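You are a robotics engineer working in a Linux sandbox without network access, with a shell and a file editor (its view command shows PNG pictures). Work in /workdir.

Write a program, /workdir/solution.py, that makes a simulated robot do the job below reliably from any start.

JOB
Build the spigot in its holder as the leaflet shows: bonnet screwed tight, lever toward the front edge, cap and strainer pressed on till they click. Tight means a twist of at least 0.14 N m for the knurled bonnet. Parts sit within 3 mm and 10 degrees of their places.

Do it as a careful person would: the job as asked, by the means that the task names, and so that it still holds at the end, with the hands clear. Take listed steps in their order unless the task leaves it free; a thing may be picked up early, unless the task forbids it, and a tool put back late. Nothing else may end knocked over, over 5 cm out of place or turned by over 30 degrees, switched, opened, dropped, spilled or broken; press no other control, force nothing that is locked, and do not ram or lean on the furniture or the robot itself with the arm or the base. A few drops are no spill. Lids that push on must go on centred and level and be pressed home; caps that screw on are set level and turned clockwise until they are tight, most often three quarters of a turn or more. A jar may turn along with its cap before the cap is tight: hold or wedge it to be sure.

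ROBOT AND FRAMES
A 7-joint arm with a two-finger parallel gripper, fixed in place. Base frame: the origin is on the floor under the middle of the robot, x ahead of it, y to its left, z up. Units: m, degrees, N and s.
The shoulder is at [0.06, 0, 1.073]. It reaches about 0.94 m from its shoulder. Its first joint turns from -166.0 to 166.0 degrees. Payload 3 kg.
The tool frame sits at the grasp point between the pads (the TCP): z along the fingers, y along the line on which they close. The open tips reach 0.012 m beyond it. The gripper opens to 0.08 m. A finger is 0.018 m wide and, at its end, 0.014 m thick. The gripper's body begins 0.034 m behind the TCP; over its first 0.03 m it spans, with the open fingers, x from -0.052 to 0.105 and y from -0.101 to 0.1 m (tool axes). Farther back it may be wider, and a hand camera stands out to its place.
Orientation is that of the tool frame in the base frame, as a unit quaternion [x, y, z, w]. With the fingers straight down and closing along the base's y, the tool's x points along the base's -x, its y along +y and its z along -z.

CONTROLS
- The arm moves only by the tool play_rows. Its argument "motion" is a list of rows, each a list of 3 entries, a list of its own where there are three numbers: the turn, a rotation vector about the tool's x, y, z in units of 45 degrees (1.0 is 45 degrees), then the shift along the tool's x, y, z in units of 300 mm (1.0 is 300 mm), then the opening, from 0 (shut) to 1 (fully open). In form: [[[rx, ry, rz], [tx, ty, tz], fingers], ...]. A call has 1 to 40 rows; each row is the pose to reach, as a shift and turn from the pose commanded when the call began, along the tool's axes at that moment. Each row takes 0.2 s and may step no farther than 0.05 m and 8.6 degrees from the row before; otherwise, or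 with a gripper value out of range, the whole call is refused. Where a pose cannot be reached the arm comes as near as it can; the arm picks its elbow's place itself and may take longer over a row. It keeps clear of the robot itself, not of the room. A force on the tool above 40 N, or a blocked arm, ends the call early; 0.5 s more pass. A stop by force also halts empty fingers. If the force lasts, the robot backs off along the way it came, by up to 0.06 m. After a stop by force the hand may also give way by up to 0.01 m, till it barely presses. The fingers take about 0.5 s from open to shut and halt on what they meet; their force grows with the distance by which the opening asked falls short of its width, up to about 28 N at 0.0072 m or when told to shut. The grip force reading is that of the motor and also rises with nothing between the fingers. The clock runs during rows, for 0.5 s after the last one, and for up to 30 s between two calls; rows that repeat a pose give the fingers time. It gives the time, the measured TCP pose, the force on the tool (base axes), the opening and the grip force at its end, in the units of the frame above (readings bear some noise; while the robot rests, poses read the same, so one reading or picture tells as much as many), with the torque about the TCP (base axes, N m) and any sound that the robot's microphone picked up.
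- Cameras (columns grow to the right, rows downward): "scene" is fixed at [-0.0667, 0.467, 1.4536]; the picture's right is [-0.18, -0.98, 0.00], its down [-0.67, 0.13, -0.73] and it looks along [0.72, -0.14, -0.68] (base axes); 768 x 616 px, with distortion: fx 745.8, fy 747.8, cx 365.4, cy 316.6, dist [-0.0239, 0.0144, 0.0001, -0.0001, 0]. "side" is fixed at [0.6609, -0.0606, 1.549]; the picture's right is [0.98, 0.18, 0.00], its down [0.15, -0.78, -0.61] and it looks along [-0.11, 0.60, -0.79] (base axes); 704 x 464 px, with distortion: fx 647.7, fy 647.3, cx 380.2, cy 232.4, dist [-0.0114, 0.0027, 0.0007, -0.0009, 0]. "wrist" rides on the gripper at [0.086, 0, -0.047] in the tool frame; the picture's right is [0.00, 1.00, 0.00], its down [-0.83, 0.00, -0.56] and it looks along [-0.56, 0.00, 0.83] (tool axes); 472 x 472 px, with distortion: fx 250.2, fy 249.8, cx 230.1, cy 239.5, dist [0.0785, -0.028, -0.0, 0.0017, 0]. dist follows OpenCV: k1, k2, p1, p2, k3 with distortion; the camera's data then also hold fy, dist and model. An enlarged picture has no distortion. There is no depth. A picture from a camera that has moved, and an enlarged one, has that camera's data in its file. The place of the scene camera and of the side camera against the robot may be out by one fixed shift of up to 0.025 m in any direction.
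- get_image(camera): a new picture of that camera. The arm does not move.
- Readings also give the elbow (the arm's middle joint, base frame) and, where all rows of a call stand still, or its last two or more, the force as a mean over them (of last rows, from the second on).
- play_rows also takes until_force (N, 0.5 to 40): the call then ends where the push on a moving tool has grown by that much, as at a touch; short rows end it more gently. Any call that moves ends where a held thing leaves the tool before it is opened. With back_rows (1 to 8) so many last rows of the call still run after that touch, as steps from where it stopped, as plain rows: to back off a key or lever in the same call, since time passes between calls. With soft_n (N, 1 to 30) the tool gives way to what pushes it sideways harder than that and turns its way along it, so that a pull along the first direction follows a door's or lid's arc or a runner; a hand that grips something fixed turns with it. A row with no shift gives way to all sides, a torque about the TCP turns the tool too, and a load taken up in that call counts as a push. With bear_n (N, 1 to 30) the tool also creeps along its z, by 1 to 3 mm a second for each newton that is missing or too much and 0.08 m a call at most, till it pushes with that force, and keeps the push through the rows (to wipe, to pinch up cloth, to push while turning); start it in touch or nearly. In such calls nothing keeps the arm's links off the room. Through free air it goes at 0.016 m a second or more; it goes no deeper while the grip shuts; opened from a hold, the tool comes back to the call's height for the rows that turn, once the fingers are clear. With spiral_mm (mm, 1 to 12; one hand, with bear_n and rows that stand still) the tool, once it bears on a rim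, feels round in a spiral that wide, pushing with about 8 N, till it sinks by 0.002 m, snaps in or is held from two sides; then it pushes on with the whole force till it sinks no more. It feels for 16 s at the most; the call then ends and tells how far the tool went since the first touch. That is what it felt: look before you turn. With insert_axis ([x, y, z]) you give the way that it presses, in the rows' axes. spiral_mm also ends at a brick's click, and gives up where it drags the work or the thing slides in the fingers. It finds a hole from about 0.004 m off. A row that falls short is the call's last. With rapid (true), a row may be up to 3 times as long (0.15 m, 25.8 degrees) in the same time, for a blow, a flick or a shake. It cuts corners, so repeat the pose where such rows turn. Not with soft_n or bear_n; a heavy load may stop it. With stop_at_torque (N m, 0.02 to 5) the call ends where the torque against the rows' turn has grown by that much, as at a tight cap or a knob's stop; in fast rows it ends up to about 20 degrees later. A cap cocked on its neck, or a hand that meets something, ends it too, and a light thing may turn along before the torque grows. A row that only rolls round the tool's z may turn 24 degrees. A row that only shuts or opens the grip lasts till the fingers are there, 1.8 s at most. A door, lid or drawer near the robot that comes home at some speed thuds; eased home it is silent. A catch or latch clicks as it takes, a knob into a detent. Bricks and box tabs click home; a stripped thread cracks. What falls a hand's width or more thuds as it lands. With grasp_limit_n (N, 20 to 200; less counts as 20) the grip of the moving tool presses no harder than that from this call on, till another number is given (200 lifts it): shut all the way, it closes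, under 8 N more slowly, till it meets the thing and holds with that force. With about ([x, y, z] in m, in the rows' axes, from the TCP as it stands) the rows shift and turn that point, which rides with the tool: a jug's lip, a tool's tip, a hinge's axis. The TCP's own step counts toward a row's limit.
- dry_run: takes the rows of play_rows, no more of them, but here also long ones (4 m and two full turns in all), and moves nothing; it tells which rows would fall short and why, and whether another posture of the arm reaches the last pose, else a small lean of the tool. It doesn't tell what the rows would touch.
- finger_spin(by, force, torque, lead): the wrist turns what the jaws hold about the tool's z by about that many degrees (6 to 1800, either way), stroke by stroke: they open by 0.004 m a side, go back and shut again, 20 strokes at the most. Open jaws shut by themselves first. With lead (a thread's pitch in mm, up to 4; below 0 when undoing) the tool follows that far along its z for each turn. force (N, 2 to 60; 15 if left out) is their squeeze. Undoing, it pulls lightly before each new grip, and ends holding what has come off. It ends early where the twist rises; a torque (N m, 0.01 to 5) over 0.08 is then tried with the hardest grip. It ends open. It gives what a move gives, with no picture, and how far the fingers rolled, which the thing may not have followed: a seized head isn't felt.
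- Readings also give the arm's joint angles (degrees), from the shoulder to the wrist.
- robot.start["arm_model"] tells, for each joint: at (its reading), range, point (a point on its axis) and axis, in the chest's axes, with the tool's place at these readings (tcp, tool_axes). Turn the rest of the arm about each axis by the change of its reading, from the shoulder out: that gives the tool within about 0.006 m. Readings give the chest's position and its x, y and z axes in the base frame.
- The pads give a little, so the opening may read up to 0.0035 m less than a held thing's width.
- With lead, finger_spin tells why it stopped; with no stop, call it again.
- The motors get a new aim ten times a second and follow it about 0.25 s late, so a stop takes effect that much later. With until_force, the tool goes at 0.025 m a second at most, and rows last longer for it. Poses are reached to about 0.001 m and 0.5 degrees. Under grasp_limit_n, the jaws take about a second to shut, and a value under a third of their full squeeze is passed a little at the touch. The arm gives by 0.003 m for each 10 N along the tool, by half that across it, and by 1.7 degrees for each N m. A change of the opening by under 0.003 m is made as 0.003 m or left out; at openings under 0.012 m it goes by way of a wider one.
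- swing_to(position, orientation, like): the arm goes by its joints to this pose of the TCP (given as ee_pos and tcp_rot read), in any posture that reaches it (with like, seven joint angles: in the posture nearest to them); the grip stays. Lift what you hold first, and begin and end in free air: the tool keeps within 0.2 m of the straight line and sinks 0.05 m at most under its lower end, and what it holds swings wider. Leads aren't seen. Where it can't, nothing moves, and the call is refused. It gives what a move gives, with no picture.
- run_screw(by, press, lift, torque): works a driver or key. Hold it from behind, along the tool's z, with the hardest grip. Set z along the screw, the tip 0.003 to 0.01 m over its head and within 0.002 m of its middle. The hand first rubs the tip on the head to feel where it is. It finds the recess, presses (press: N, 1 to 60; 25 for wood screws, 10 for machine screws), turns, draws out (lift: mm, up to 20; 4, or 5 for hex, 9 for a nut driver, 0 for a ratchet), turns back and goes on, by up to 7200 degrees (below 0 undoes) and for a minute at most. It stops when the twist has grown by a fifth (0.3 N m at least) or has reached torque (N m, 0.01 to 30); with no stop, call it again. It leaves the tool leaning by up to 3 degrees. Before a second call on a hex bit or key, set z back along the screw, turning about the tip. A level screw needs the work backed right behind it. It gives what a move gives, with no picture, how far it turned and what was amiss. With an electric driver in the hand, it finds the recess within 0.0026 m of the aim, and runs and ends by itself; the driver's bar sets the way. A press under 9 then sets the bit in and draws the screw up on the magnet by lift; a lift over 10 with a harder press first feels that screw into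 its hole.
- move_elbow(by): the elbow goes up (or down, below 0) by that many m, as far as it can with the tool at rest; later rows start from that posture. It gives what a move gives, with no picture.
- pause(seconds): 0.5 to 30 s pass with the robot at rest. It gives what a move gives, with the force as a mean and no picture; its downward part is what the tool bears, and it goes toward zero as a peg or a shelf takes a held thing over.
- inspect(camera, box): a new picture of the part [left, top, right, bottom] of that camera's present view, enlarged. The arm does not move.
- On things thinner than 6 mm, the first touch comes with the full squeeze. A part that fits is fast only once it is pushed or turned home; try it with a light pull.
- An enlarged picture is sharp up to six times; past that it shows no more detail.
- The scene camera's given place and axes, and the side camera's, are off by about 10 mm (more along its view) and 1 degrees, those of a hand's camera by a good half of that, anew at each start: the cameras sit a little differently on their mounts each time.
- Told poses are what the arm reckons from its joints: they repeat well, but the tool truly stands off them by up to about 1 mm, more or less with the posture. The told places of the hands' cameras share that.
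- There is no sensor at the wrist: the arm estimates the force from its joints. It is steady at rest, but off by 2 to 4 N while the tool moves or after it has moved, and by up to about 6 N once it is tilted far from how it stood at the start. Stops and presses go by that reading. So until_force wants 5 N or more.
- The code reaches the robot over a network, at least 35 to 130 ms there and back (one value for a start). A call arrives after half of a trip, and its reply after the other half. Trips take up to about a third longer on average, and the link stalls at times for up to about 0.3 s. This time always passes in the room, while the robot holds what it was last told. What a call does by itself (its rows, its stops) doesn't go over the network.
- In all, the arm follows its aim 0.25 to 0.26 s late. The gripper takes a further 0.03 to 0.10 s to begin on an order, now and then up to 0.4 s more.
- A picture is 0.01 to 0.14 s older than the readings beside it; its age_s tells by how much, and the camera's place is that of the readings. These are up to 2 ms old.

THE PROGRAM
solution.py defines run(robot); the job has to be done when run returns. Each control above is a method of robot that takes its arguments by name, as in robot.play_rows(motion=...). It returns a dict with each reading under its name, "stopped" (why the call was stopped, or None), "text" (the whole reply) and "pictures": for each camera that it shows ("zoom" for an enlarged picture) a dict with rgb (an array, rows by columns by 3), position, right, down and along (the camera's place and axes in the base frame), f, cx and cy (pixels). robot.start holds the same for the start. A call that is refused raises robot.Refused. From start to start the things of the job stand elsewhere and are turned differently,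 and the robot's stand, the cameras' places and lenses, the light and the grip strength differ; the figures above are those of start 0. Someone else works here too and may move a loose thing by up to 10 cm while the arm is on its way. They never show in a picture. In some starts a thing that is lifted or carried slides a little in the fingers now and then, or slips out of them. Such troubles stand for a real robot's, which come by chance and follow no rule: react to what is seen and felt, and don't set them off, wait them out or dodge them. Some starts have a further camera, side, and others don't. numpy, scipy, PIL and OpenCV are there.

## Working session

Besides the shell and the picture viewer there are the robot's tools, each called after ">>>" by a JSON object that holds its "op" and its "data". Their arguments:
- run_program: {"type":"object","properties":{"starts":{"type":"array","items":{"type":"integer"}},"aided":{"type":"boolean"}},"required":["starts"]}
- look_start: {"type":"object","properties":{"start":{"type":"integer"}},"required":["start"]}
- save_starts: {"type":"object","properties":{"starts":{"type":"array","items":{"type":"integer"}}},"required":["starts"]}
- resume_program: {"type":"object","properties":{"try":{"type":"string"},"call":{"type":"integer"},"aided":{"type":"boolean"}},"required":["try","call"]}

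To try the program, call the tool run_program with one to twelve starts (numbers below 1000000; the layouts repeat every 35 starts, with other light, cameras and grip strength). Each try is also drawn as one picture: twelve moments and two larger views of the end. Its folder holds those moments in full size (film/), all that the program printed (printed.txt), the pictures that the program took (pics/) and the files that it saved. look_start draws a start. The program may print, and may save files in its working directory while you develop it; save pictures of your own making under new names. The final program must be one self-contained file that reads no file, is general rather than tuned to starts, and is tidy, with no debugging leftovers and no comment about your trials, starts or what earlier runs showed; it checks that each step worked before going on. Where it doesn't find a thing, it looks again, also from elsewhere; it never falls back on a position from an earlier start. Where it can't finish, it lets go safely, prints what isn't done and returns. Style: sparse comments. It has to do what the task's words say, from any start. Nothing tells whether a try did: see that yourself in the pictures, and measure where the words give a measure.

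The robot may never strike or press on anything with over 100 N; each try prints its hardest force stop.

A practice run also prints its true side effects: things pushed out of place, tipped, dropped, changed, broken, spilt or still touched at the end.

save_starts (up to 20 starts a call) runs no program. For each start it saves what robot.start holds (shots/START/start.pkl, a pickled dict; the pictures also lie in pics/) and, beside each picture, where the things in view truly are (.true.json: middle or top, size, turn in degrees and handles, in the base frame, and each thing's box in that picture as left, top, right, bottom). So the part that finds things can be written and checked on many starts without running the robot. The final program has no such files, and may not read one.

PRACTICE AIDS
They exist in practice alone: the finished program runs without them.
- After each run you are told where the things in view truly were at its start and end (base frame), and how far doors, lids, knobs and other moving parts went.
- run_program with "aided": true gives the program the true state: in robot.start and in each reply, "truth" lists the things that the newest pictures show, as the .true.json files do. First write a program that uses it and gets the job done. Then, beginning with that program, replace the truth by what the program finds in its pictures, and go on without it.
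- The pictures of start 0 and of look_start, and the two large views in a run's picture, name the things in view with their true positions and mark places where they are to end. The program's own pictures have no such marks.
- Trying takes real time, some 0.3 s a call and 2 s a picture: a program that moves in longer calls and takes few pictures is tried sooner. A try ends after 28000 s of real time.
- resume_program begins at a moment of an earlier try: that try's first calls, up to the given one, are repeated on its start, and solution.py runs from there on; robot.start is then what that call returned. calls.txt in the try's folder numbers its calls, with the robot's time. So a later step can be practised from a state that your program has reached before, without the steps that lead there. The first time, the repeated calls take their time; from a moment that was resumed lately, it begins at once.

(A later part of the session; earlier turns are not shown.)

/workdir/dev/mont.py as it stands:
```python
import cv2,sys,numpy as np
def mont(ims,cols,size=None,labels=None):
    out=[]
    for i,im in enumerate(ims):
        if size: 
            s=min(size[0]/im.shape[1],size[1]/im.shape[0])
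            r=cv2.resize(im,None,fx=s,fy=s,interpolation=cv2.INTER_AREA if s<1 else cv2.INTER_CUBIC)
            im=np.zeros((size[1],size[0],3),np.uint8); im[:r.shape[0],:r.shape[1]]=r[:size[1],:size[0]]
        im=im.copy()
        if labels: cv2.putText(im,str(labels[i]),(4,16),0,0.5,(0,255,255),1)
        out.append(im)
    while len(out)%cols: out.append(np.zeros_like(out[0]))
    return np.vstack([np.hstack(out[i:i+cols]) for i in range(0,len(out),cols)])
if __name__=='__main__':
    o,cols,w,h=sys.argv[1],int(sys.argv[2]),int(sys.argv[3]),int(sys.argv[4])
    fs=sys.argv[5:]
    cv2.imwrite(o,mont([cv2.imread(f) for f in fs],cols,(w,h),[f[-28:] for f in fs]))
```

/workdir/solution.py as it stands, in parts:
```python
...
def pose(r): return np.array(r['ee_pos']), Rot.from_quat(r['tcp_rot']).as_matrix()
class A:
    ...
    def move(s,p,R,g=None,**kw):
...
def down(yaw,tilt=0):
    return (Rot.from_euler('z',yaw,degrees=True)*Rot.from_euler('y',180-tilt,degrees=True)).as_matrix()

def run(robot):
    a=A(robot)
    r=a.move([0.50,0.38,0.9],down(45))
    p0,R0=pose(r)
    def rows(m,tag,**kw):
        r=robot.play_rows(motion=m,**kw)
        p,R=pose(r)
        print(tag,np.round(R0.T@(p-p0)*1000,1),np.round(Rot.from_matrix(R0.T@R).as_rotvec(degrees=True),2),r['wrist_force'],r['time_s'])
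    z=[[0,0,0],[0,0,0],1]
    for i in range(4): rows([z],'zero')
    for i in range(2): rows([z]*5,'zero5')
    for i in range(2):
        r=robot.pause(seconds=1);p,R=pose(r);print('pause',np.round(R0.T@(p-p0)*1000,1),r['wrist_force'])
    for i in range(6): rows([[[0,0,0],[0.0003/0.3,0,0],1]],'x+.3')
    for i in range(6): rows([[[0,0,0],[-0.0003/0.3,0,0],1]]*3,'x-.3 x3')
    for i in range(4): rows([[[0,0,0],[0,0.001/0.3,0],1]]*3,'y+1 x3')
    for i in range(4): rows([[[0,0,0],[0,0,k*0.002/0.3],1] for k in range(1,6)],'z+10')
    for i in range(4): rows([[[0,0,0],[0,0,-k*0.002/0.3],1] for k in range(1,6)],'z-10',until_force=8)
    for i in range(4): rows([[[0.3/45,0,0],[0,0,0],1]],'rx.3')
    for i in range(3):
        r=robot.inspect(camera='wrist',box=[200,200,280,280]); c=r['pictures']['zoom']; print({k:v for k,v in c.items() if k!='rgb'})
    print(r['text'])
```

>>> {"op": "run_program", "data": {"starts": [0]}}

```text
start 0: the program ran to its end; ended at 44 s after 40 calls; force stops 0; side effects: none; picture: runs/005_start0/film.png
truly, at the start (base frame, m): spigot body middle [0.444, 0.559, 0.758], turned 1.0 degrees; valve liner middle [0.666, 0.426, 0.755], turned 46.0 degrees; valve core middle [0.471, 0.409, 0.773], turned 50.0 degrees; stem seal middle [0.716, 0.389, 0.755], turned -30.0 degrees; spigot lever middle [0.52, 0.323, 0.746], turned -6.0 degrees; shank gasket middle [0.688, 0.341, 0.762], turned -120.0 degrees; knurled bonnet middle [0.524, 0.61, 0.75], turned -38.0 degrees; stem cap middle [0.528, 0.395, 0.748], turned -14.0 degrees; mesh strainer middle [0.663, 0.289, 0.757], turned 136.0 degrees
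truly, at the end (base frame, m): spigot body middle [0.444, 0.559, 0.758], turned 1.0 degrees; valve liner middle [0.666, 0.426, 0.755], turned 46.0 degrees; valve core middle [0.471, 0.409, 0.773], turned 50.0 degrees; stem seal middle [0.716, 0.389, 0.755], turned -30.0 degrees; spigot lever middle [0.52, 0.323, 0.746], turned -6.0 degrees; shank gasket middle [0.688, 0.341, 0.762], turned -120.0 degrees; knurled bonnet middle [0.524, 0.61, 0.75], turned -38.0 degrees; stem cap middle [0.528, 0.395, 0.748], turned -14.0 degrees; mesh strainer middle [0.663, 0.289, 0.757], turned 136.0 degrees; parts rest middle [0.688, 0.34, 0.748], turned -30.0 degrees; gift bottle middle [0.31, 0.631, 0.812], turned -70.0 degrees; gift bottle middle [0.37, 0.691, 0.812], turned -45.0 degrees; gift bottle middle [0.43, 0.751, 0.812], turned -20.0 degrees; spigot leaflet middle [0.768, 0.691, 0.873], turned -31.0 degrees
 [ 0.8 -1.1 -0.2] [-0.29 -0.49 -0.  ] [0.7, -2.3, -1.1] 13.2
x+.3 [ 0.8 -1.   0. ] [-0.29 -0.49 -0.  ] [0.8, -2.3, -1.1] 13.9
x+.3 [ 0.8 -1.   0. ] [-0.29 -0.49 -0.  ] [0.8, -2.3, -1.1] 14.7
x+.3 [ 1.5  0.1 -0.2] [-0.29 -0.49 -0.  ] [0.8, -2.3, -1.3] 15.4
x+.3 [ 2.  -0.7 -0.2] [-0.29 -0.49 -0.  ] [0.7, -2.1, -1.6] 16.2
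x-.3 x3 [ 1.6 -0.6 -0.2] [-0.29 -0.49 -0.  ] [0.9, -2.0, -1.4] 17.4
x-.3 x3 [ 1.6 -0.6 -0.2] [-0.29 -0.49 -0.  ] [1.0, -1.9, -1.4] 18.5
x-.3 x3 [ 1.6 -0.6 -0.2] [-0.29 -0.49 -0.  ] [0.9, -2.0, -1.5] 19.7
x-.3 x3 [ 1.  -0.  -0.2] [-0.29 -0.49 -0.  ] [0.8, -1.9, -1.1] 20.9
x-.3 x3 [ 0.4 -0.8 -0.2] [-0.29 -0.49 -0.  ] [1.1, -2.3, -1.3] 22.0
x-.3 x3 [ 0.4 -0.8 -0.2] [-0.29 -0.49 -0.  ] [1.2, -2.2, -1.3] 23.2
y+1 x3 [ 0.2  0.4 -0.2] [-0.29 -0.49 -0.  ] [1.2, -2.1, -1.4] 24.3
y+1 x3 [ 0.6  1.3 -0.2] [-0.29 -0.49 -0.  ] [1.2, -2.6, -1.5] 25.6
y+1 x3 [ 0.1  1.9 -0.1] [-0.29 -0.49 -0.  ] [0.9, -2.9, -1.6] 26.7
y+1 x3 [ 0.   3.7 -0.3] [-0.29 -0.49 -0.  ] [0.8, -2.8, -1.8] 27.9
z+10 [-0.3  3.4  9.6] [-0.29 -0.49 -0.  ] [1.2, -1.6, -1.5] 29.5
z+10 [-0.   3.3 20. ] [-0.29 -0.49 -0.  ] [1.2, -1.5, -1.1] 31.0
z+10 [-0.4  3.4 29. ] [-0.29 -0.49 -0.  ] [2.3, -1.8, -1.5] 32.6
z+10 [-0.4  3.6 39.5] [-0.29 -0.49 -0.  ] [2.1, -2.0, -0.3] 34.2
z-10 [-0.   3.3 29.5] [-0.29 -0.49 -0.  ] [1.4, -2.5, -0.9] 35.7
z-10 [-0.1  3.1 19.5] [-0.29 -0.49 -0.  ] [1.4, -2.3, 1.2] 37.3
z-10 [-0.1  3.3  9.6] [-0.29 -0.49 -0.  ] [0.5, -1.3, 1.5] 38.8
z-10 [ 0.6  3.3 -0. ] [-0.29 -0.49 -0.  ] [1.2, -2.3, 0.6] 40.4
rx.3 [0.6 3.3 0.2] [-0.29 -0.49 -0.  ] [1.2, -2.4, 0.6] 41.2
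rx.3 [0.6 3.3 0.2] [ 0.39 -0.34  0.  ] [1.6, -2.3, 0.2] 41.9
rx.3 [0.5 3.3 0.2] [ 0.39 -0.34  0.  ] [1.5, -2.3, 0.1] 42.7
rx.3 [0.6 3.5 0.1] [ 0.77 -0.67  0.  ] [1.7, -2.1, -0.2] 43.5
{'position': array([0.4354, 0.3217, 0.9458]), 'right': array([-0.7085,  0.7055, -0.0165]), 'down': array([0.5747, 0.5904, 0.5667]), 'along': array([ 0.4096,  0.392 , -0.8237]), 'f': 1477.7, 'cx': 177.9, 'cy': 232.9, 'age_s': 0.02}
{'position': array([0.4354, 0.3216, 0.9457]), 'right': array([-0.7085,  0.7055, -0.0164]), 'down': array([0.5747, 0.5904, 0.5667]), 'along': array([ 0.4095,  0.3921, -0.8238]), 'f': 1477.7, 'cx': 177.9, 'cy': 232.9, 'age_s': 0.023}
{'position': array([0.4354, 0.3216, 0.9457]), 'right': array([-0.7085,  0.7055, -0.0164]), 'down': array([0.5747, 0.5904, 0.5666]), 'along': array([ 0.4095,  0.3921, -0.8238]), 'f': 1477.7, 'cx': 177.9, 'cy': 232.9, 'age_s': 0.026}
5.91 times; it has an f, cx and cy of its own
```

```bash
cd /workdir; cat runs/005_start0/printed.txt
```

```text
move 9 err mm [ 0.1  0.4 -0.4] [-0.19 -0.45  0.03] None 1.34 []
zero [ 0.1 -0.1  0.1] [-0.29 -0.49 -0.  ] [0.6, -2.7, -1.3] 3.1
zero [ 0.1 -0.1  0. ] [-0.29 -0.49 -0.  ] [0.6, -2.6, -1.3] 3.9
zero [ 0.1 -0.1  0.1] [-0.29 -0.49 -0.  ] [0.6, -2.6, -1.3] 4.7
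zero [ 0.1 -0.1  0.1] [-0.29 -0.49 -0.  ] [0.6, -2.6, -1.3] 5.4
zero5 [ 0.1 -0.1  0.1] [-0.29 -0.49 -0.  ] [0.6, -2.7, -1.3] 7.0
zero5 [ 0.1 -0.1  0.1] [-0.29 -0.49 -0.  ] [0.6, -2.6, -1.3] 8.5
pause [ 0.1 -0.1  0.1] [0.7, -2.6, -1.3]
pause [ 0.2 -0.2  0.1] [0.7, -2.6, -1.3]
x+.3 [ 0.2 -0.2  0.1] [-0.29 -0.49 -0.  ] [0.6, -2.6, -1.3] 12.4
x+.3 [ 0.8 -1.1 -0.2] [-0.29 -0.49 -0.  ] [0.7, -2.3, -1.1] 13.2
x+.3 [ 0.8 -1.   0. ] [-0.29 -0.49 -0.  ] [0.8, -2.3, -1.1] 13.9
x+.3 [ 0.8 -1.   0. ] [-0.29 -0.49 -0.  ] [0.8, -2.3, -1.1] 14.7
x+.3 [ 1.5  0.1 -0.2] [-0.29 -0.49 -0.  ] [0.8, -2.3, -1.3] 15.4
x+.3 [ 2.  -0.7 -0.2] [-0.29 -0.49 -0.  ] [0.7, -2.1, -1.6] 16.2
x-.3 x3 [ 1.6 -0.6 -0.2] [-0.29 -0.49 -0.  ] [0.9, -2.0, -1.4] 17.4
x-.3 x3 [ 1.6 -0.6 -0.2] [-0.29 -0.49 -0.  ] [1.0, -1.9, -1.4] 18.5
x-.3 x3 [ 1.6 -0.6 -0.2] [-0.29 -0.49 -0.  ] [0.9, -2.0, -1.5] 19.7
x-.3 x3 [ 1.  -0.  -0.2] [-0.29 -0.49 -0.  ] [0.8, -1.9, -1.1] 20.9
x-.3 x3 [ 0.4 -0.8 -0.2] [-0.29 -0.49 -0.  ] [1.1, -2.3, -1.3] 22.0
x-.3 x3 [ 0.4 -0.8 -0.2] [-0.29 -0.49 -0.  ] [1.2, -2.2, -1.3] 23.2
y+1 x3 [ 0.2  0.4 -0.2] [-0.29 -0.49 -0.  ] [1.2, -2.1, -1.4] 24.3
y+1 x3 [ 0.6  1.3 -0.2] [-0.29 -0.49 -0.  ] [1.2, -2.6, -1.5] 25.6
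y+1 x3 [ 0.1  1.9 -0.1] [-0.29 -0.49 -0.  ] [0.9, -2.9, -1.6] 26.7
y+1 x3 [ 0.   3.7 -0.3] [-0.29 -0.49 -0.  ] [0.8, -2.8, -1.8] 27.9
z+10 [-0.3  3.4  9.6] [-0.29 -0.49 -0.  ] [1.2, -1.6, -1.5] 29.5
z+10 [-0.   3.3 20. ] [-0.29 -0.49 -0.  ] [1.2, -1.5, -1.1] 31.0
z+10 [-0.4  3.4 29. ] [-0.29 -0.49 -0.  ] [2.3, -1.8, -1.5] 32.6
z+10 [-0.4  3.6 39.5] [-0.29 -0.49 -0.  ] [2.1, -2.0, -0.3] 34.2
z-10 [-0.   3.3 29.5] [-0.29 -0.49 -0.  ] [1.4, -2.5, -0.9] 35.7
z-10 [-0.1  3.1 19.5] [-0.29 -0.49 -0.  ] [1.4, -2.3, 1.2] 37.3
z-10 [-0.1  3.3  9.6] [-0.29 -0.49 -0.  ] [0.5, -1.3, 1.5] 38.8
z-10 [ 0.6  3.3 -0. ] [-0.29 -0.49 -0.  ] [1.2, -2.3, 0.6] 40.4
rx.3 [0.6 3.3 0.2] [-0.29 -0.49 -0.  ] [1.2, -2.4, 0.6] 41.2
rx.3 [0.6 3.3 0.2] [ 0.39 -0.34  0.  ] [1.6, -2.3, 0.2] 41.9
rx.3 [0.5 3.3 0.2] [ 0.39 -0.34  0.  ] [1.5, -2.3, 0.1] 42.7
rx.3 [0.6 3.5 0.1] [ 0.77 -0.67  0.  ] [1.7, -2.1, -0.2] 43.5
{'position': array([0.4354, 0.3217, 0.9458]), 'right': array([-0.7085,  0.7055, -0.0165]), 'down': array([0.5747, 0.5904, 0.5667]), 'along': array([ 0.4096,  0.392 , -0.8237]), 'f': 1477.7, 'cx': 177.9, 'cy': 232.9, 'age_s': 0.02}
{'position': array([0.4354, 0.3216, 0.9457]), 'right': array([-0.7085,  0.7055, -0.0164]), 'down': array([0.5747, 0.5904, 0.5667]), 'along': array([ 0.4095,  0.3921, -0.8238]), 'f': 1477.7, 'cx': 177.9, 'cy': 232.9, 'age_s': 0.023}
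{'position': array([0.4354, 0.3216, 0.9457]), 'right': array([-0.7085,  0.7055, -0.0164]), 'down': array([0.5747, 0.5904, 0.5666]), 'along': array([ 0.4095,  0.3921, -0.8238]), 'f': 1477.7, 'cx': 177.9, 'cy': 232.9, 'age_s': 0.026}
5.91 times; it has an f, cx and cy of its own
```

```bash
cd /workdir; python3 - <<'E'
s=open('solution.py').read()
s=s[:s.index('def run(robot)')]+'''
def run(robot):
    a=A(robot)
    r=a.move([0.50,0.38,0.9],down(45))
    p0,R0=pose(r)
    def cam():
        c=robot.inspect(camera='wrist',box=[200,200,280,280])['pictures']['zoom']
        return np.array([c['right'],c['down'],c['along']]).T,c['position']
    C0,c0=cam()
    def rows(m,tag,**kw):
        r=robot.play_rows(motion=m,**kw)
        p,R=pose(r); C,c=cam()
        D=C@C0.T
        print(tag,np.round(R0.T@(p-p0)*1000,1),np.round(R0.T@(c+D@(p0-c0)-p0)*1000,1),np.round(Rot.from_matrix(R0.T@R).as_rotvec(degrees=True),2),np.round(R0.T@Rot.from_matrix(D).as_rotvec(degrees=True),2),r['joint angles'],r['elbow'])
    for i in range(12): rows([[[0,0,0],[0.0002/0.3,0,0],1]],'x+.2')
    for i in range(12): rows([[[0,0,0],[0,0.0002/0.3,0],1]],'y+.2')
    for i in range(8): rows([[[0,0,0],[0,0,0.001/0.3],1]],'z+1')
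    for i in range(6): rows([[[0,0.2/45,0],[0,0,0],1]],'ry.2')
    for i in range(4): rows([[[0,0,0],[0,0,-0.01/0.3],1],[[0,0,0],[0,0,0],1]],'updown')
    for i in range(4): rows([[[0,0,0],[0,0,0.0005*k/0.3],1] for k in range(1,5)],'soft',soft_n=5)
'''
open('solution.py','w').write(s)
E
```

```text
(no output)
```

>>> {"op": "run_program", "data": {"starts": [0]}}

```text
start 0: the program ran to its end; ended at 44 s after 94 calls; force stops 0; side effects: none; picture: runs/006_start0/film.png
truly, at the start (base frame, m): spigot body middle [0.444, 0.559, 0.758], turned 1.0 degrees; valve liner middle [0.666, 0.426, 0.755], turned 46.0 degrees; valve core middle [0.471, 0.409, 0.773], turned 50.0 degrees; stem seal middle [0.716, 0.389, 0.755], turned -30.0 degrees; spigot lever middle [0.52, 0.323, 0.746], turned -6.0 degrees; shank gasket middle [0.688, 0.341, 0.762], turned -120.0 degrees; knurled bonnet middle [0.524, 0.61, 0.75], turned -38.0 degrees; stem cap middle [0.528, 0.395, 0.748], turned -14.0 degrees; mesh strainer middle [0.663, 0.289, 0.757], turned 136.0 degrees
truly, at the end (base frame, m): spigot body middle [0.444, 0.559, 0.758], turned 1.0 degrees; valve liner middle [0.666, 0.426, 0.755], turned 46.0 degrees; valve core middle [0.471, 0.409, 0.773], turned 50.0 degrees; stem seal middle [0.716, 0.389, 0.755], turned -30.0 degrees; spigot lever middle [0.52, 0.323, 0.746], turned -6.0 degrees; shank gasket middle [0.688, 0.341, 0.762], turned -120.0 degrees; knurled bonnet middle [0.524, 0.61, 0.75], turned -38.0 degrees; stem cap middle [0.528, 0.395, 0.748], turned -14.0 degrees; mesh strainer middle [0.663, 0.289, 0.757], turned 136.0 degrees; parts rest middle [0.688, 0.34, 0.748], turned -30.0 degrees; gift bottle middle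 [0.31, 0.631, 0.812], turned -70.0 degrees; gift bottle middle [0.37, 0.691, 0.812], turned -45.0 degrees; gift bottle middle [0.43, 0.751, 0.812], turned -20.0 degrees; spigot leaflet middle [0.768, 0.691, 0.873], turned -31.0 degrees
.4 4.2] [ 0.04 -0.11  0.11] [-0.01 -0.05  0.06] [28.0, 19.6, 13.1, 121.2, -7.0, 39.7, 0.8] [0.212, 0.102, 1.3439]
z+1 [2.8 1.  5.3] [2.9 1.6 5.2] [ 0.04 -0.11  0.11] [-0.02 -0.06  0.06] [28.0, 19.7, 13.1, 121.2, -7.0, 39.5, 0.9] [0.212, 0.1021, 1.343]
z+1 [2.9 1.1 6.4] [2.9 1.5 6.2] [ 0.04 -0.11  0.11] [-0.01 -0.05  0.07] [28.0, 19.8, 13.1, 121.2, -7.1, 39.4, 0.9] [0.2132, 0.1018, 1.3431]
z+1 [2.7 1.  7.4] [2.9 1.4 7.3] [ 0.04 -0.11  0.11] [-0.   -0.06  0.05] [28.0, 19.9, 13.1, 121.2, -7.1, 39.3, 0.9] [0.2131, 0.1031, 1.343]
ry.2 [1.9 1.6 7.2] [2.1 2.2 7.1] [-0.07  0.47  0.11] [-0.08  0.4   0.06] [28.1, 20.2, 13.1, 120.7, -7.0, 40.1, 0.9] [0.214, 0.1029, 1.342]
ry.2 [2.  1.7 7.1] [2.1 2.2 7. ] [-0.07  0.47  0.11] [-0.08  0.37  0.06] [28.1, 20.2, 13.1, 120.7, -7.0, 40.0, 0.9] [0.214, 0.1029, 1.342]
ry.2 [1.9 1.6 7.9] [2.3 2.  8.2] [-0.14  0.93  0.11] [-0.16  0.84  0.05] [28.1, 20.4, 13.1, 120.3, -7.0, 40.6, 0.8] [0.215, 0.1039, 1.341]
ry.2 [1.9 1.6 7.9] [2.2 2.  7.9] [-0.2   0.78  0.11] [-0.15  0.79  0.05] [28.1, 20.4, 13.1, 120.4, -7.0, 40.6, 0.9] [0.215, 0.1039, 1.341]
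ry.2 [1.9 1.7 7.9] [2.  2.  7.8] [0.13 1.17 0.1 ] [0.15 1.23 0.05] [28.3, 20.5, 13.0, 120.0, -7.4, 41.2, 1.2] [0.2152, 0.105, 1.3411]
ry.2 [1.8 1.6 7.9] [2.  1.9 7.7] [0.13 1.17 0.1 ] [0.14 1.23 0.06] [28.3, 20.5, 13.0, 120.0, -7.3, 41.2, 1.2] [0.2152, 0.105, 1.3411]
updown [1.9 1.6 7.4] [2.5 2.2 7.3] [-0.31  1.36  0.11] [-0.28  1.41  0.08] [28.0, 20.5, 13.2, 119.9, -6.8, 41.5, 0.7] [0.2152, 0.104, 1.3409]
updown [2.6 1.9 7.2] [2.9 2.3 7.3] [-0.31  1.36  0.11] [-0.26  1.41  0.05] [28.0, 20.5, 13.2, 120.0, -6.8, 41.5, 0.8] [0.2152, 0.104, 1.3409]
updown [2.8 1.8 7. ] [2.9 2.3 6.9] [-0.31  1.36  0.11] [-0.26  1.4   0.06] [28.0, 20.4, 13.2, 120.0, -6.8, 41.5, 0.8] [0.2152, 0.104, 1.3409]
updown [2.5 1.6 6.9] [2.5 2.  7. ] [-0.31  1.36  0.11] [-0.26  1.38  0.06] [28.0, 20.4, 13.3, 120.0, -6.9, 41.5, 0.8] [0.2152, 0.104, 1.3409]
soft [2.6 1.6 9.2] [2.8 2.3 9. ] [-0.31  1.36  0.11] [-0.28  1.42  0.08] [28.0, 20.7, 13.2, 120.0, -6.9, 41.3, 0.8] [0.2159, 0.1038, 1.34]
soft [ 2.5  1.5 11.5] [ 2.9  1.8 11.4] [-0.31  1.36  0.11] [-0.29  1.4   0.08] [28.0, 20.9, 13.2, 120.0, -7.0, 41.0, 0.9] [0.2169, 0.105, 1.3398]
soft [ 2.9  1.4 13.5] [ 2.9  2.  13.6] [-0.31  1.36  0.11] [-0.29  1.42  0.05] [28.0, 21.1, 13.1, 120.1, -7.1, 40.8, 0.9] [0.2181, 0.1051, 1.3392]
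soft [ 2.7  1.4 15.6] [ 3.   1.9 15.6] [-0.31  1.36  0.11] [-0.27  1.42  0.07] [28.1, 21.4, 13.1, 120.1, -7.2, 40.5, 1.0] [0.219, 0.106, 1.3379]
```

```bash
cd /workdir; head -34 runs/006_start0/printed.txt
```

```text
move 9 err mm [-0.2  0.6 -0.6] [-0.09  0.21  0.03] None 1.33 []
x+.2 [ 0.3 -0.4 -0.2] [ 0.3 -0.3 -0.2] [ 0.04 -0.11  0.11] [-0.02 -0.07  0.06] [27.9, 19.5, 13.1, 120.5, -6.8, 40.4, 0.6] [0.2111, 0.101, 1.3439]
x+.2 [ 0.3 -0.4 -0.2] [ 0.3 -0.3 -0.2] [ 0.04 -0.11  0.11] [-0.01 -0.06  0.06] [27.9, 19.5, 13.1, 120.5, -6.8, 40.4, 0.6] [0.2111, 0.101, 1.3439]
x+.2 [ 0.3 -0.4 -0.2] [ 0.3 -0.3 -0.2] [ 0.04 -0.11  0.11] [-0.02 -0.06  0.06] [27.9, 19.5, 13.1, 120.5, -6.8, 40.4, 0.6] [0.2111, 0.101, 1.3439]
x+.2 [ 0.8 -1.3 -0.3] [ 1.1 -0.7 -0.1] [ 0.04 -0.11  0.11] [-0.01 -0.07  0.07] [27.8, 19.3, 13.1, 120.7, -6.8, 40.3, 0.5] [0.2109, 0.1008, 1.3451]
x+.2 [ 0.9 -1.2 -0.1] [ 1.2 -0.7  0. ] [ 0.04 -0.11  0.11] [-0.01 -0.06  0.06] [27.8, 19.3, 13.1, 120.7, -6.8, 40.3, 0.5] [0.2109, 0.1008, 1.3451]
x+.2 [ 0.9 -1.2 -0.2] [ 1.2 -0.7 -0.1] [ 0.04 -0.11  0.11] [-0.01 -0.06  0.07] [27.8, 19.3, 13.1, 120.7, -6.8, 40.3, 0.5] [0.2109, 0.1008, 1.3451]
x+.2 [ 0.9 -1.2 -0.2] [ 1.2 -0.7 -0.1] [ 0.04 -0.11  0.11] [-0.01 -0.06  0.07] [27.8, 19.3, 13.1, 120.7, -6.8, 40.3, 0.5] [0.2109, 0.1008, 1.3451]
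x+.2 [ 1.8 -0.4 -0.1] [ 1.8  0.3 -0.3] [ 0.04 -0.11  0.11] [-0.03 -0.07  0.07] [27.9, 19.3, 13.2, 120.9, -6.8, 40.3, 0.6] [0.2101, 0.1009, 1.3449]
x+.2 [ 1.7 -0.3 -0.1] [ 1.9  0.3 -0.3] [ 0.04 -0.11  0.11] [-0.03 -0.05  0.07] [27.9, 19.3, 13.2, 120.9, -6.8, 40.3, 0.6] [0.2101, 0.1009, 1.3449]
x+.2 [ 2.6 -1.1 -0.3] [ 2.7 -0.8 -0.3] [ 0.04 -0.11  0.11] [-0.02 -0.08  0.09] [27.8, 19.1, 13.1, 121.0, -6.7, 40.2, 0.5] [0.21, 0.0999, 1.345]
x+.2 [ 2.5 -1.  -0.3] [ 2.7 -0.8 -0.3] [ 0.04 -0.11  0.11] [-0.01 -0.07  0.08] [27.8, 19.1, 13.1, 121.0, -6.7, 40.2, 0.5] [0.21, 0.0999, 1.345]
x+.2 [ 2.5 -1.  -0.2] [ 2.7 -0.7 -0.3] [ 0.04 -0.11  0.11] [-0.02 -0.07  0.08] [27.8, 19.1, 13.1, 121.0, -6.7, 40.2, 0.5] [0.21, 0.0999, 1.345]
y+.2 [ 2.6 -0.9 -0.3] [ 2.7 -0.8 -0.3] [ 0.04 -0.11  0.11] [-0.01 -0.07  0.08] [27.8, 19.1, 13.1, 121.0, -6.7, 40.2, 0.5] [0.21, 0.0999, 1.345]
y+.2 [ 2.5 -1.  -0.3] [ 2.7 -0.8 -0.3] [ 0.04 -0.11  0.11] [-0.01 -0.07  0.08] [27.8, 19.1, 13.1, 121.0, -6.7, 40.2, 0.5] [0.21, 0.0999, 1.345]
y+.2 [ 2.6 -0.9 -0.3] [ 2.7 -0.8 -0.3] [ 0.04 -0.11  0.11] [-0.01 -0.07  0.08] [27.8, 19.1, 13.1, 121.0, -6.7, 40.2, 0.5] [0.21, 0.0999, 1.345]
y+.2 [ 3.1 -0.1 -0.4] [ 3.2  0.2 -0.5] [ 0.04 -0.11  0.11] [-0.01 -0.08  0.07] [27.9, 19.1, 13.2, 121.2, -6.7, 40.2, 0.6] [0.21, 0.0999, 1.345]
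y+.2 [ 3.1 -0.3 -0.4] [ 3.2  0.2 -0.5] [ 0.04 -0.11  0.11] [-0.01 -0.07  0.07] [27.8, 19.1, 13.2, 121.2, -6.7, 40.2, 0.6] [0.21, 0.0999, 1.345]
y+.2 [ 2.   0.4 -0.2] [ 2.4  0.8 -0.1] [ 0.   -0.    0.11] [-0.02 -0.07  0.07] [27.9, 19.2, 13.2, 121.0, -6.8, 40.2, 0.7] [0.21, 0.101, 1.345]
y+.2 [ 2.1  0.3 -0.3] [ 2.5  0.7 -0.2] [ 0.04 -0.11  0.11] [-0.02 -0.08  0.08] [27.9, 19.2, 13.2, 121.0, -6.8, 40.2, 0.7] [0.21, 0.101, 1.345]
y+.2 [ 2.1  0.3 -0.3] [ 2.5  0.7 -0.2] [ 0.04 -0.11  0.11] [-0.02 -0.08  0.08] [27.9, 19.2, 13.2, 121.0, -6.8, 40.2, 0.7] [0.21, 0.101, 1.345]
y+.2 [ 2.8  1.3 -0.3] [ 3.   1.7 -0.3] [ 0.04 -0.11  0.11] [-0.01 -0.06  0.05] [28.0, 19.1, 13.2, 121.1, -6.8, 40.2, 0.7] [0.209, 0.1009, 1.3451]
y+.2 [ 2.7  1.3 -0.3] [ 3.1  1.6 -0.3] [ 0.04 -0.11  0.11] [-0.01 -0.05  0.06] [27.9, 19.1, 13.2, 121.1, -6.8, 40.2, 0.7] [0.209, 0.1009, 1.3451]
y+.2 [ 2.7  1.3 -0.3] [ 3.1  1.6 -0.3] [ 0.04 -0.11  0.11] [-0.01 -0.05  0.06] [27.9, 19.1, 13.2, 121.1, -6.8, 40.2, 0.7] [0.209, 0.1009, 1.3451]
y+.2 [ 2.7  1.3 -0.3] [ 3.1  1.6 -0.3] [ 0.04 -0.11  0.11] [-0.01 -0.05  0.06] [27.9, 19.1, 13.2, 121.1, -6.8, 40.2, 0.7] [0.209, 0.1009, 1.3451]
z+1 [2.8 1.  0.9] [2.9 1.6 0.6] [ 0.   -0.    0.11] [ 0.   -0.06  0.06] [28.0, 19.2, 13.2, 121.1, -6.8, 40.1, 0.7] [0.2099, 0.101, 1.3449]
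z+1 [2.6 1.1 1.8] [2.8 1.6 1.8] [ 0.04 -0.11  0.11] [-0.01 -0.07  0.05] [28.0, 19.3, 13.2, 121.2, -6.9, 39.9, 0.8] [0.2099, 0.101, 1.3449]
z+1 [2.6 1.1 2.9] [3.3 1.4 2.8] [ 0.   -0.    0.11] [-0.02 -0.06  0.06] [28.0, 19.4, 13.2, 121.2, -6.9, 39.8, 0.8] [0.2109, 0.101, 1.3441]
z+1 [2.6 1.2 2.7] [3.3 1.4 2.7] [ 0.04 -0.11  0.11] [-0.02 -0.07  0.06] [28.0, 19.4, 13.2, 121.2, -6.9, 39.8, 0.8] [0.2109, 0.101, 1.3441]
z+1 [2.8 1.2 4.2] [2.9 1.4 4.2] [ 0.04 -0.11  0.11] [-0.01 -0.05  0.06] [28.0, 19.6, 13.1, 121.2, -7.0, 39.7, 0.8] [0.212, 0.102, 1.3439]
z+1 [2.8 1.  5.3] [2.9 1.6 5.2] [ 0.04 -0.11  0.11] [-0.02 -0.06  0.06] [28.0, 19.7, 13.1, 121.2, -7.0, 39.5, 0.9] [0.212, 0.1021, 1.343]
z+1 [2.9 1.1 6.4] [2.9 1.5 6.2] [ 0.04 -0.11  0.11] [-0.01 -0.05  0.07] [28.0, 19.8, 13.1, 121.2, -7.1, 39.4, 0.9] [0.2132, 0.1018, 1.3431]
z+1 [2.7 1.  7.4] [2.9 1.4 7.3] [ 0.04 -0.11  0.11] [-0.   -0.06  0.05] [28.0, 19.9, 13.1, 121.2, -7.1, 39.3, 0.9] [0.2131, 0.1031, 1.343]
ry.2 [1.9 1.6 7.2] [2.1 2.2 7.1] [-0.07  0.47  0.11] [-0.08  0.4   0.06] [28.1, 20.2, 13.1, 120.7, -7.0, 40.1, 0.9] [0.214, 0.1029, 1.342]
```

```bash
cd /workdir; python3 - <<'E'
import cv2,glob,json,numpy as np
fs=sorted(glob.glob('runs/006_start0/pics/*zoom.png'))
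prev=None
for f in fs:
    im=cv2.imread(f); g=im[:,:,1].astype(np.float32)-im[:,:,2]
    m=np.clip(g-30,0,None)*(im[:,:,1].astype(int)>im[:,:,0].astype(int)+15)
    M=cv2.moments(m); u,v=M['m10']/M['m00'],M['m01']/M['m00']
    c=json.load(open(f[:-3]+'json'))
    d=np.array(c['along'])+np.array(c['right'])*(u-c['cx'])/c['f']+np.array(c['down'])*(v-c['cy'])/c['f']
    P=np.array(c['position'])+d*(0.75-c['position'][2])/d[2]
    print(f[-12:],round(u,2),round(v,2),c['position'],np.round(P*1000,2)[:2],c['along'])
E
```

```text
002_zoom.png 123.07 118.43 [0.4387, 0.319, 0.9456] [524.75 393.24] [0.4006, 0.4008, -0.824]
004_zoom.png 125.11 118.86 [0.4386, 0.3186, 0.9457] [524.79 393.31] [0.4015, 0.4012, -0.8233]
006_zoom.png 124.99 118.88 [0.4386, 0.3186, 0.9457] [524.79 393.26] [0.4015, 0.4011, -0.8234]
009_zoom.png 125.01 119.35 [0.4386, 0.3186, 0.9457] [524.82 393.32] [0.4014, 0.4011, -0.8234]
011_zoom.png 129.59 122.4 [0.4383, 0.3177, 0.9456] [524.45 393.26] [0.4017, 0.4011, -0.8233]
013_zoom.png 129.15 123.45 [0.4382, 0.3177, 0.9455] [524.43 393.27] [0.4015, 0.401, -0.8234]
015_zoom.png 129.24 123.71 [0.4382, 0.3177, 0.9456] [524.52 393.35] [0.4016, 0.401, -0.8234]
017_zoom.png 129.22 123.68 [0.4382, 0.3177, 0.9456] [524.52 393.35] [0.4016, 0.401, -0.8234]
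019_zoom.png 123.81 126.63 [0.4371, 0.3179, 0.9458] [524.43 393.48] [0.4014, 0.4013, -0.8233]
022_zoom.png 123.69 126.6 [0.4371, 0.3179, 0.9458] [524.38 393.42] [0.4012, 0.4012, -0.8235]
024_zoom.png 128.26 131.71 [0.4372, 0.3166, 0.9458] [524.82 393.28] [0.4019, 0.4012, -0.8232]
026_zoom.png 127.98 132.13 [0.4372, 0.3166, 0.9458] [524.88 393.26] [0.4018, 0.4011, -0.8233]
028_zoom.png 127.99 131.77 [0.4372, 0.3166, 0.9458] [524.81 393.22] [0.4017, 0.4011, -0.8233]
030_zoom.png 127.93 131.89 [0.4372, 0.3166, 0.9458] [524.85 393.23] [0.4018, 0.4011, -0.8233]
032_zoom.png 128.01 131.52 [0.4372, 0.3166, 0.9458] [524.8  393.19] [0.4018, 0.4011, -0.8233]
034_zoom.png 127.91 131.75 [0.4372, 0.3166, 0.9458] [524.83 393.21] [0.4018, 0.4011, -0.8233]
037_zoom.png 122.24 135.33 [0.4362, 0.3169, 0.946] [525.03 393.45] [0.4018, 0.4012, -0.8231]
039_zoom.png 122.55 135.27 [0.4362, 0.3169, 0.946] [524.95 393.45] [0.4017, 0.4011, -0.8232]
041_zoom.png 118.66 130.81 [0.4363, 0.3179, 0.9456] [524.66 393.33] [0.4015, 0.4012, -0.8233]
043_zoom.png 118.94 130.92 [0.4363, 0.3178, 0.9457] [524.74 393.33] [0.4017, 0.4012, -0.8232]
045_zoom.png 119.03 130.02 [0.4363, 0.3178, 0.9457] [524.62 393.22] [0.4017, 0.4012, -0.8232]
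047_zoom.png 112.97 133.58 [0.4353, 0.3181, 0.9458] [524.71 393.3 ] [0.4014, 0.4011, -0.8234]
049_zoom.png 113.66 132.87 [0.4353, 0.318, 0.9458] [524.5  393.16] [0.4013, 0.401, -0.8235]
052_zoom.png 113.51 133.55 [0.4353, 0.318, 0.9458] [524.61 393.22] [0.4013, 0.401, -0.8235]
054_zoom.png 113.67 133.48 [0.4353, 0.318, 0.9458] [524.58 393.23] [0.4013, 0.401, -0.8235]
056_zoom.png 113.48 138.65 [0.4354, 0.3181, 0.9449] [525.04 393.61] [0.4016, 0.401, -0.8234]
058_zoom.png 113.58 141.31 [0.4355, 0.3181, 0.9437] [524.94 393.54] [0.4016, 0.4012, -0.8232]
060_zoom.png 113.54 145.13 [0.4353, 0.3177, 0.9427] [524.71 393.21] [0.4014, 0.4012, -0.8233]
062_zoom.png 113.44 145.13 [0.4353, 0.3177, 0.9428] [524.79 393.26] [0.4015, 0.4013, -0.8233]
065_zoom.png 113.33 149.27 [0.4356, 0.318, 0.9413] [524.9  393.39] [0.4014, 0.401, -0.8234]
067_zoom.png 113.25 153.11 [0.4355, 0.3181, 0.9403] [524.81 393.6 ] [0.4013, 0.4012, -0.8234]
069_zoom.png 113.19 156.39 [0.4355, 0.3181, 0.9393] [524.78 393.52] [0.4014, 0.4009, -0.8235]
071_zoom.png 113.09 160.11 [0.4356, 0.318, 0.9382] [524.87 393.48] [0.4014, 0.4011, -0.8233]
073_zoom.png 107.79 163.0 [0.4359, 0.3193, 0.9391] [524.85 393.63] [0.3961, 0.3971, -0.8279]
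075_zoom.png 108.09 162.35 [0.4359, 0.3193, 0.9391] [524.84 393.68] [0.3964, 0.3974, -0.8276]
078_zoom.png 106.38 175.48 [0.4362, 0.3192, 0.9387] [525.03 393.55] [0.3906, 0.3935, -0.8322]
080_zoom.png 106.68 173.18 [0.4362, 0.3193, 0.9389] [524.97 393.61] [0.3912, 0.3939, -0.8318]
082_zoom.png 110.98 179.58 [0.4365, 0.3199, 0.9396] [525.29 393.65] [0.3899, 0.3862, -0.8359]
084_zoom.png 111.38 179.21 [0.4365, 0.3198, 0.9397] [525.24 393.59] [0.3899, 0.3862, -0.8359]
086_zoom.png 104.26 182.13 [0.4363, 0.3195, 0.9404] [524.9  393.56] [0.3838, 0.3887, -0.8376]
088_zoom.png 104.08 184.38 [0.436, 0.3193, 0.9404] [524.89 393.58] [0.3837, 0.3886, -0.8377]
091_zoom.png 104.39 182.86 [0.436, 0.3193, 0.9408] [524.93 393.62] [0.384, 0.3887, -0.8375]
093_zoom.png 105.5 180.46 [0.4364, 0.3194, 0.9407] [524.92 393.57] [0.3842, 0.3889, -0.8374]
095_zoom.png 104.77 190.53 [0.436, 0.3194, 0.9387] [524.78 393.77] [0.3837, 0.3884, -0.8378]
097_zoom.png 104.72 198.93 [0.4363, 0.319, 0.9363] [525.06 393.53] [0.3838, 0.3888, -0.8376]
100_zoom.png 104.57 207.4 [0.4362, 0.3191, 0.9341] [524.89 393.73] [0.3834, 0.3888, -0.8378]
102_zoom.png 104.41 215.59 [0.4362, 0.319, 0.9321] [525.04 393.72] [0.3837, 0.3885, -0.8377]
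```

```bash
cd /workdir; cat > dev/devlib.py <<'E'
import numpy as np, time, pickle, os
from scipy.spatial.transform import Rotation as Rot
def pose(r): return np.array(r['ee_pos']), Rot.from_quat(r['tcp_rot']).as_matrix()
def down(yaw,tilt=0,roll=0):
    return (Rot.from_euler('z',yaw,degrees=True)*Rot.from_euler('x',roll,degrees=True)*Rot.from_euler('y',180+tilt,degrees=True)).as_matrix()
CAM=np.array([0.086,0,-0.047]); LOOK=np.array([-0.5627,0,0.8267])
class A:
    def __init__(s,robot):
        s.robot=robot; s.r=robot.start; s.g=1.0; s.log=[]
        s.c=robot.start['pictures']['wrist']
        p,R=pose(s.r); C=np.array([s.c['right'],s.c['down'],s.c['along']]).T
        s.cR=R.T@C; s.cp=R.T@(s.c['position']-p)
    def move(s,p,R,g=None,**kw):
        if g is not None: s.g=g
        p0,R0=pose(s.r)
        d=R0.T@(np.array(p)-p0); w=Rot.from_matrix(R0.T@R).as_rotvec(degrees=True)
        n=int(max(1,np.ceil(np.linalg.norm(d)/0.04),np.ceil(np.linalg.norm(w)/8)))
        rows=[[list(w*k/n/45),list(d*k/n/0.3),s.g] for k in range(1,n+1)]
        rows+=rows[-1:]
        s.r=s.robot.play_rows(motion=rows,**kw)
        p1,R1=pose(s.r)
        if s.r['stopped'] or np.linalg.norm(p1-p)>0.003: print('move',p,'err mm',np.round((p1-p)*1000,2),s.r['stopped'])
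        return s.r
    def shot(s,P,size,tag):
        p,R=pose(s.r); x=(R@s.cR).T@(np.array(P)-p-R@s.cp); c=s.c
        a,b=x[0]/x[2],x[1]/x[2]; r2=a*a+b*b; k=1+c['dist'][0]*r2+c['dist'][1]*r2*r2
        u,v=c['cx']+c['f']*a*k,c['cy']+c['fy']*b*k; h=max(39,c['f']*size/2/x[2]); h=min(h,235)
        u=np.clip(u,h,471-h); v=np.clip(v,h,471-h)
        z=s.robot.inspect(camera='wrist',box=[int(u-h),int(v-h),int(u-h)+int(2*h),int(v-h)+int(2*h)])['pictures']['zoom']
        s.log.append(dict(tag=tag,pic=z,r={k:v for k,v in s.r.items() if k!='pictures'}))
    def fixed(s,cam,P,size,tag):
        c=s.robot.start['pictures'][cam]; d=np.array(P)-c['position']
        zz=d@c['along']; u=c['cx']+c['f']*d@c['right']/zz; v=c['cy']+c['f']*d@c['down']/zz; h=c['f']*size/2/zz
        H,W=c['rgb'].shape[:2]; hv=h*H/W
        u=np.clip(u,h,W-1-h); v=np.clip(v,hv,H-1-hv)
        z=s.robot.inspect(camera=cam,box=[int(u-h),int(v-hv),int(u+h),int(v+hv)])['pictures']['zoom']
        s.log.append(dict(tag=tag,pic=z,r={k:v for k,v in s.r.items() if k!='pictures'}))
    def save(s): pickle.dump(dict(log=s.log,start=s.robot.start),open('log.pkl','wb'))
E
python3 - <<'E'
import json,numpy as np
c=json.load(open('/workdir/runs/003_start0/pics/005_zoom.json'))
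for u,v in [(200,320),(662,290),(333,486)]:
    u*=704/900;v*=704/900
    d=np.array(c['along'])+np.array(c['right'])*(u-c['cx'])/c['f']+np.array(c['down'])*(v-c['cy'])/c['f']
    print(np.array(c['position'])+d*(0.746-c['position'][2])/d[2])
E
cat dev/devlib.py > solution.py; cat >> solution.py <<'E'
def run(robot):
    a=A(robot)
    T={'body':([0.444,0.559,0.758],.125),'liner':([0.666,0.426,0.755],.055),'core':([0.471,0.409,0.773],.08),'seal':([0.716,0.389,0.755],.055),'lever':([0.52,0.323,0.746],.085),
       'gasket':([0.688,0.341,0.76],.06),'bonnet':([0.524,0.61,0.75],.07),'cap':([0.528,0.395,0.748],.04),'strainer':([0.663,0.289,0.757],.065),'holder':([0.590,0.485,0.765],.135)}
    a.move([0.45,0.3,0.95],down(45))
    def views(p,yaw,tilt,names,roll=0):
        a.move(p,down(yaw,tilt,roll))
        for n in names: a.shot(*T[n],n)
    views([0.52,0.41,0.85],45,0,['holder','cap','core','lever','liner'])
    views([0.58,0.48,0.86],45,20,['holder','cap','core','liner','bonnet','body'])
    views([0.47,0.53,0.85],60,10,['body','bonnet','holder'])
    views([0.50,0.50,0.86],130,10,['body','bonnet','holder','core'])
    views([0.55,0.42,0.86],130,0,['body','bonnet','holder','core','cap'])
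    views([0.52,0.34,0.85],130,15,['lever','cap','core','holder'])
    views([0.64,0.36,0.83],130,20,['holder','liner','seal','gasket','strainer','cap'])
    views([0.62,0.30,0.83],60,0,['liner','seal','gasket','strainer','holder'])
    views([0.62,0.36,0.83],-30,0,['seal','gasket','strainer','liner','lever'])
    views([0.56,0.48,0.86],-45,0,['holder','liner','cap','core','gasket','seal'])
    views([0.48,0.42,0.86],-45,10,['core','cap','lever'])
    views([0.55,0.42,0.87],-120,15,['holder','core','cap','lever'])
    views([0.62,0.32,0.84],-125,30,['seal','gasket','strainer','liner'])
    a.move([0.55,0.40,0.90],down(-50,20))
    a.move([0.55,0.38,0.90],down(20,30))
    for g in (1,0.5,0):
        a.move([0.55,0.38,0.90],down(20,30),g); robot.pause(seconds=1)
        p,R=pose(a.r)
        for y in (-1,1):
            if g or y>0: a.shot(p+R@[0,y*(g*0.04+0.006*(g>0)),-0.004],0.05,'finger')
        a.shot(p+R@[0,0,-0.01],0.2,'fingers')
    a.save()
E
```

```text
[0.53782005 0.45925331 0.746     ]
[0.66261331 0.49290083 0.746     ]
[0.58353235 0.4136226  0.746     ]
```

>>> {"op": "run_program", "data": {"starts": [0], "aided": true}}

```text
start 0: the program ran to its end; ended at 45 s after 90 calls; force stops 0; side effects: none; picture: runs/007_start0/film.png
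truly, at the start (base frame, m): spigot body middle [0.444, 0.559, 0.758], turned 1.0 degrees; valve liner middle [0.666, 0.426, 0.755], turned 46.0 degrees; valve core middle [0.471, 0.409, 0.773], turned 50.0 degrees; stem seal middle [0.716, 0.389, 0.755], turned -30.0 degrees; spigot lever middle [0.52, 0.323, 0.746], turned -6.0 degrees; shank gasket middle [0.688, 0.341, 0.762], turned -120.0 degrees; knurled bonnet middle [0.524, 0.61, 0.75], turned -38.0 degrees; stem cap middle [0.528, 0.395, 0.748], turned -14.0 degrees; mesh strainer middle [0.663, 0.289, 0.757], turned 136.0 degrees
truly, at the end (base frame, m): spigot body middle [0.444, 0.559, 0.758], turned 1.0 degrees; valve liner middle [0.666, 0.426, 0.755], turned 46.0 degrees; valve core middle [0.471, 0.409, 0.773], turned 50.0 degrees; stem seal middle [0.716, 0.389, 0.755], turned -30.0 degrees; spigot lever middle [0.52, 0.323, 0.746], turned -6.0 degrees; shank gasket middle [0.688, 0.341, 0.762], turned -120.0 degrees; knurled bonnet middle [0.524, 0.61, 0.75], turned -38.0 degrees; stem cap middle [0.528, 0.395, 0.748], turned -14.0 degrees; mesh strainer middle [0.663, 0.289, 0.757], turned 136.0 degrees; parts rest middle [0.688, 0.34, 0.748], turned -30.0 degrees; gift bottle middle [0.31, 0.631, 0.812], turned -70.0 degrees; gift bottle middle [0.37, 0.691, 0.812], turned -45.0 degrees; spigot leaflet middle [0.768, 0.691, 0.873], turned -31.0 degrees; gift bottle middle [0.43, 0.751, 0.812], turned -20.0 degrees; berry infuser middle [0.856, 0.085, 0.763], turned -45.0 degrees
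```

```bash
cd /workdir; cat > dev/show.py <<'E'
import sys,pickle,cv2
sys.path.insert(0,'dev')
from mont import mont
L=pickle.load(open(sys.argv[1]+'/log.pkl','rb'))['log']
tags=sys.argv[2].split(','); cols=int(sys.argv[3]) if len(sys.argv)>3 else 4; sz=int(sys.argv[4]) if len(sys.argv)>4 else 472
I=[(i,e) for t in tags for i,e in enumerate(L) if e['tag']==t or t==str(i) or t=='all']
cv2.imwrite('v/m1.png',mont([e['pic']['rgb'][:,:,::-1] for i,e in I],cols,(sz,sz),[f"{i} {e['tag']}" for i,e in I]))
E
python3 dev/show.py runs/007_start0 holder,body 4 450
```

```text
(no output)
```

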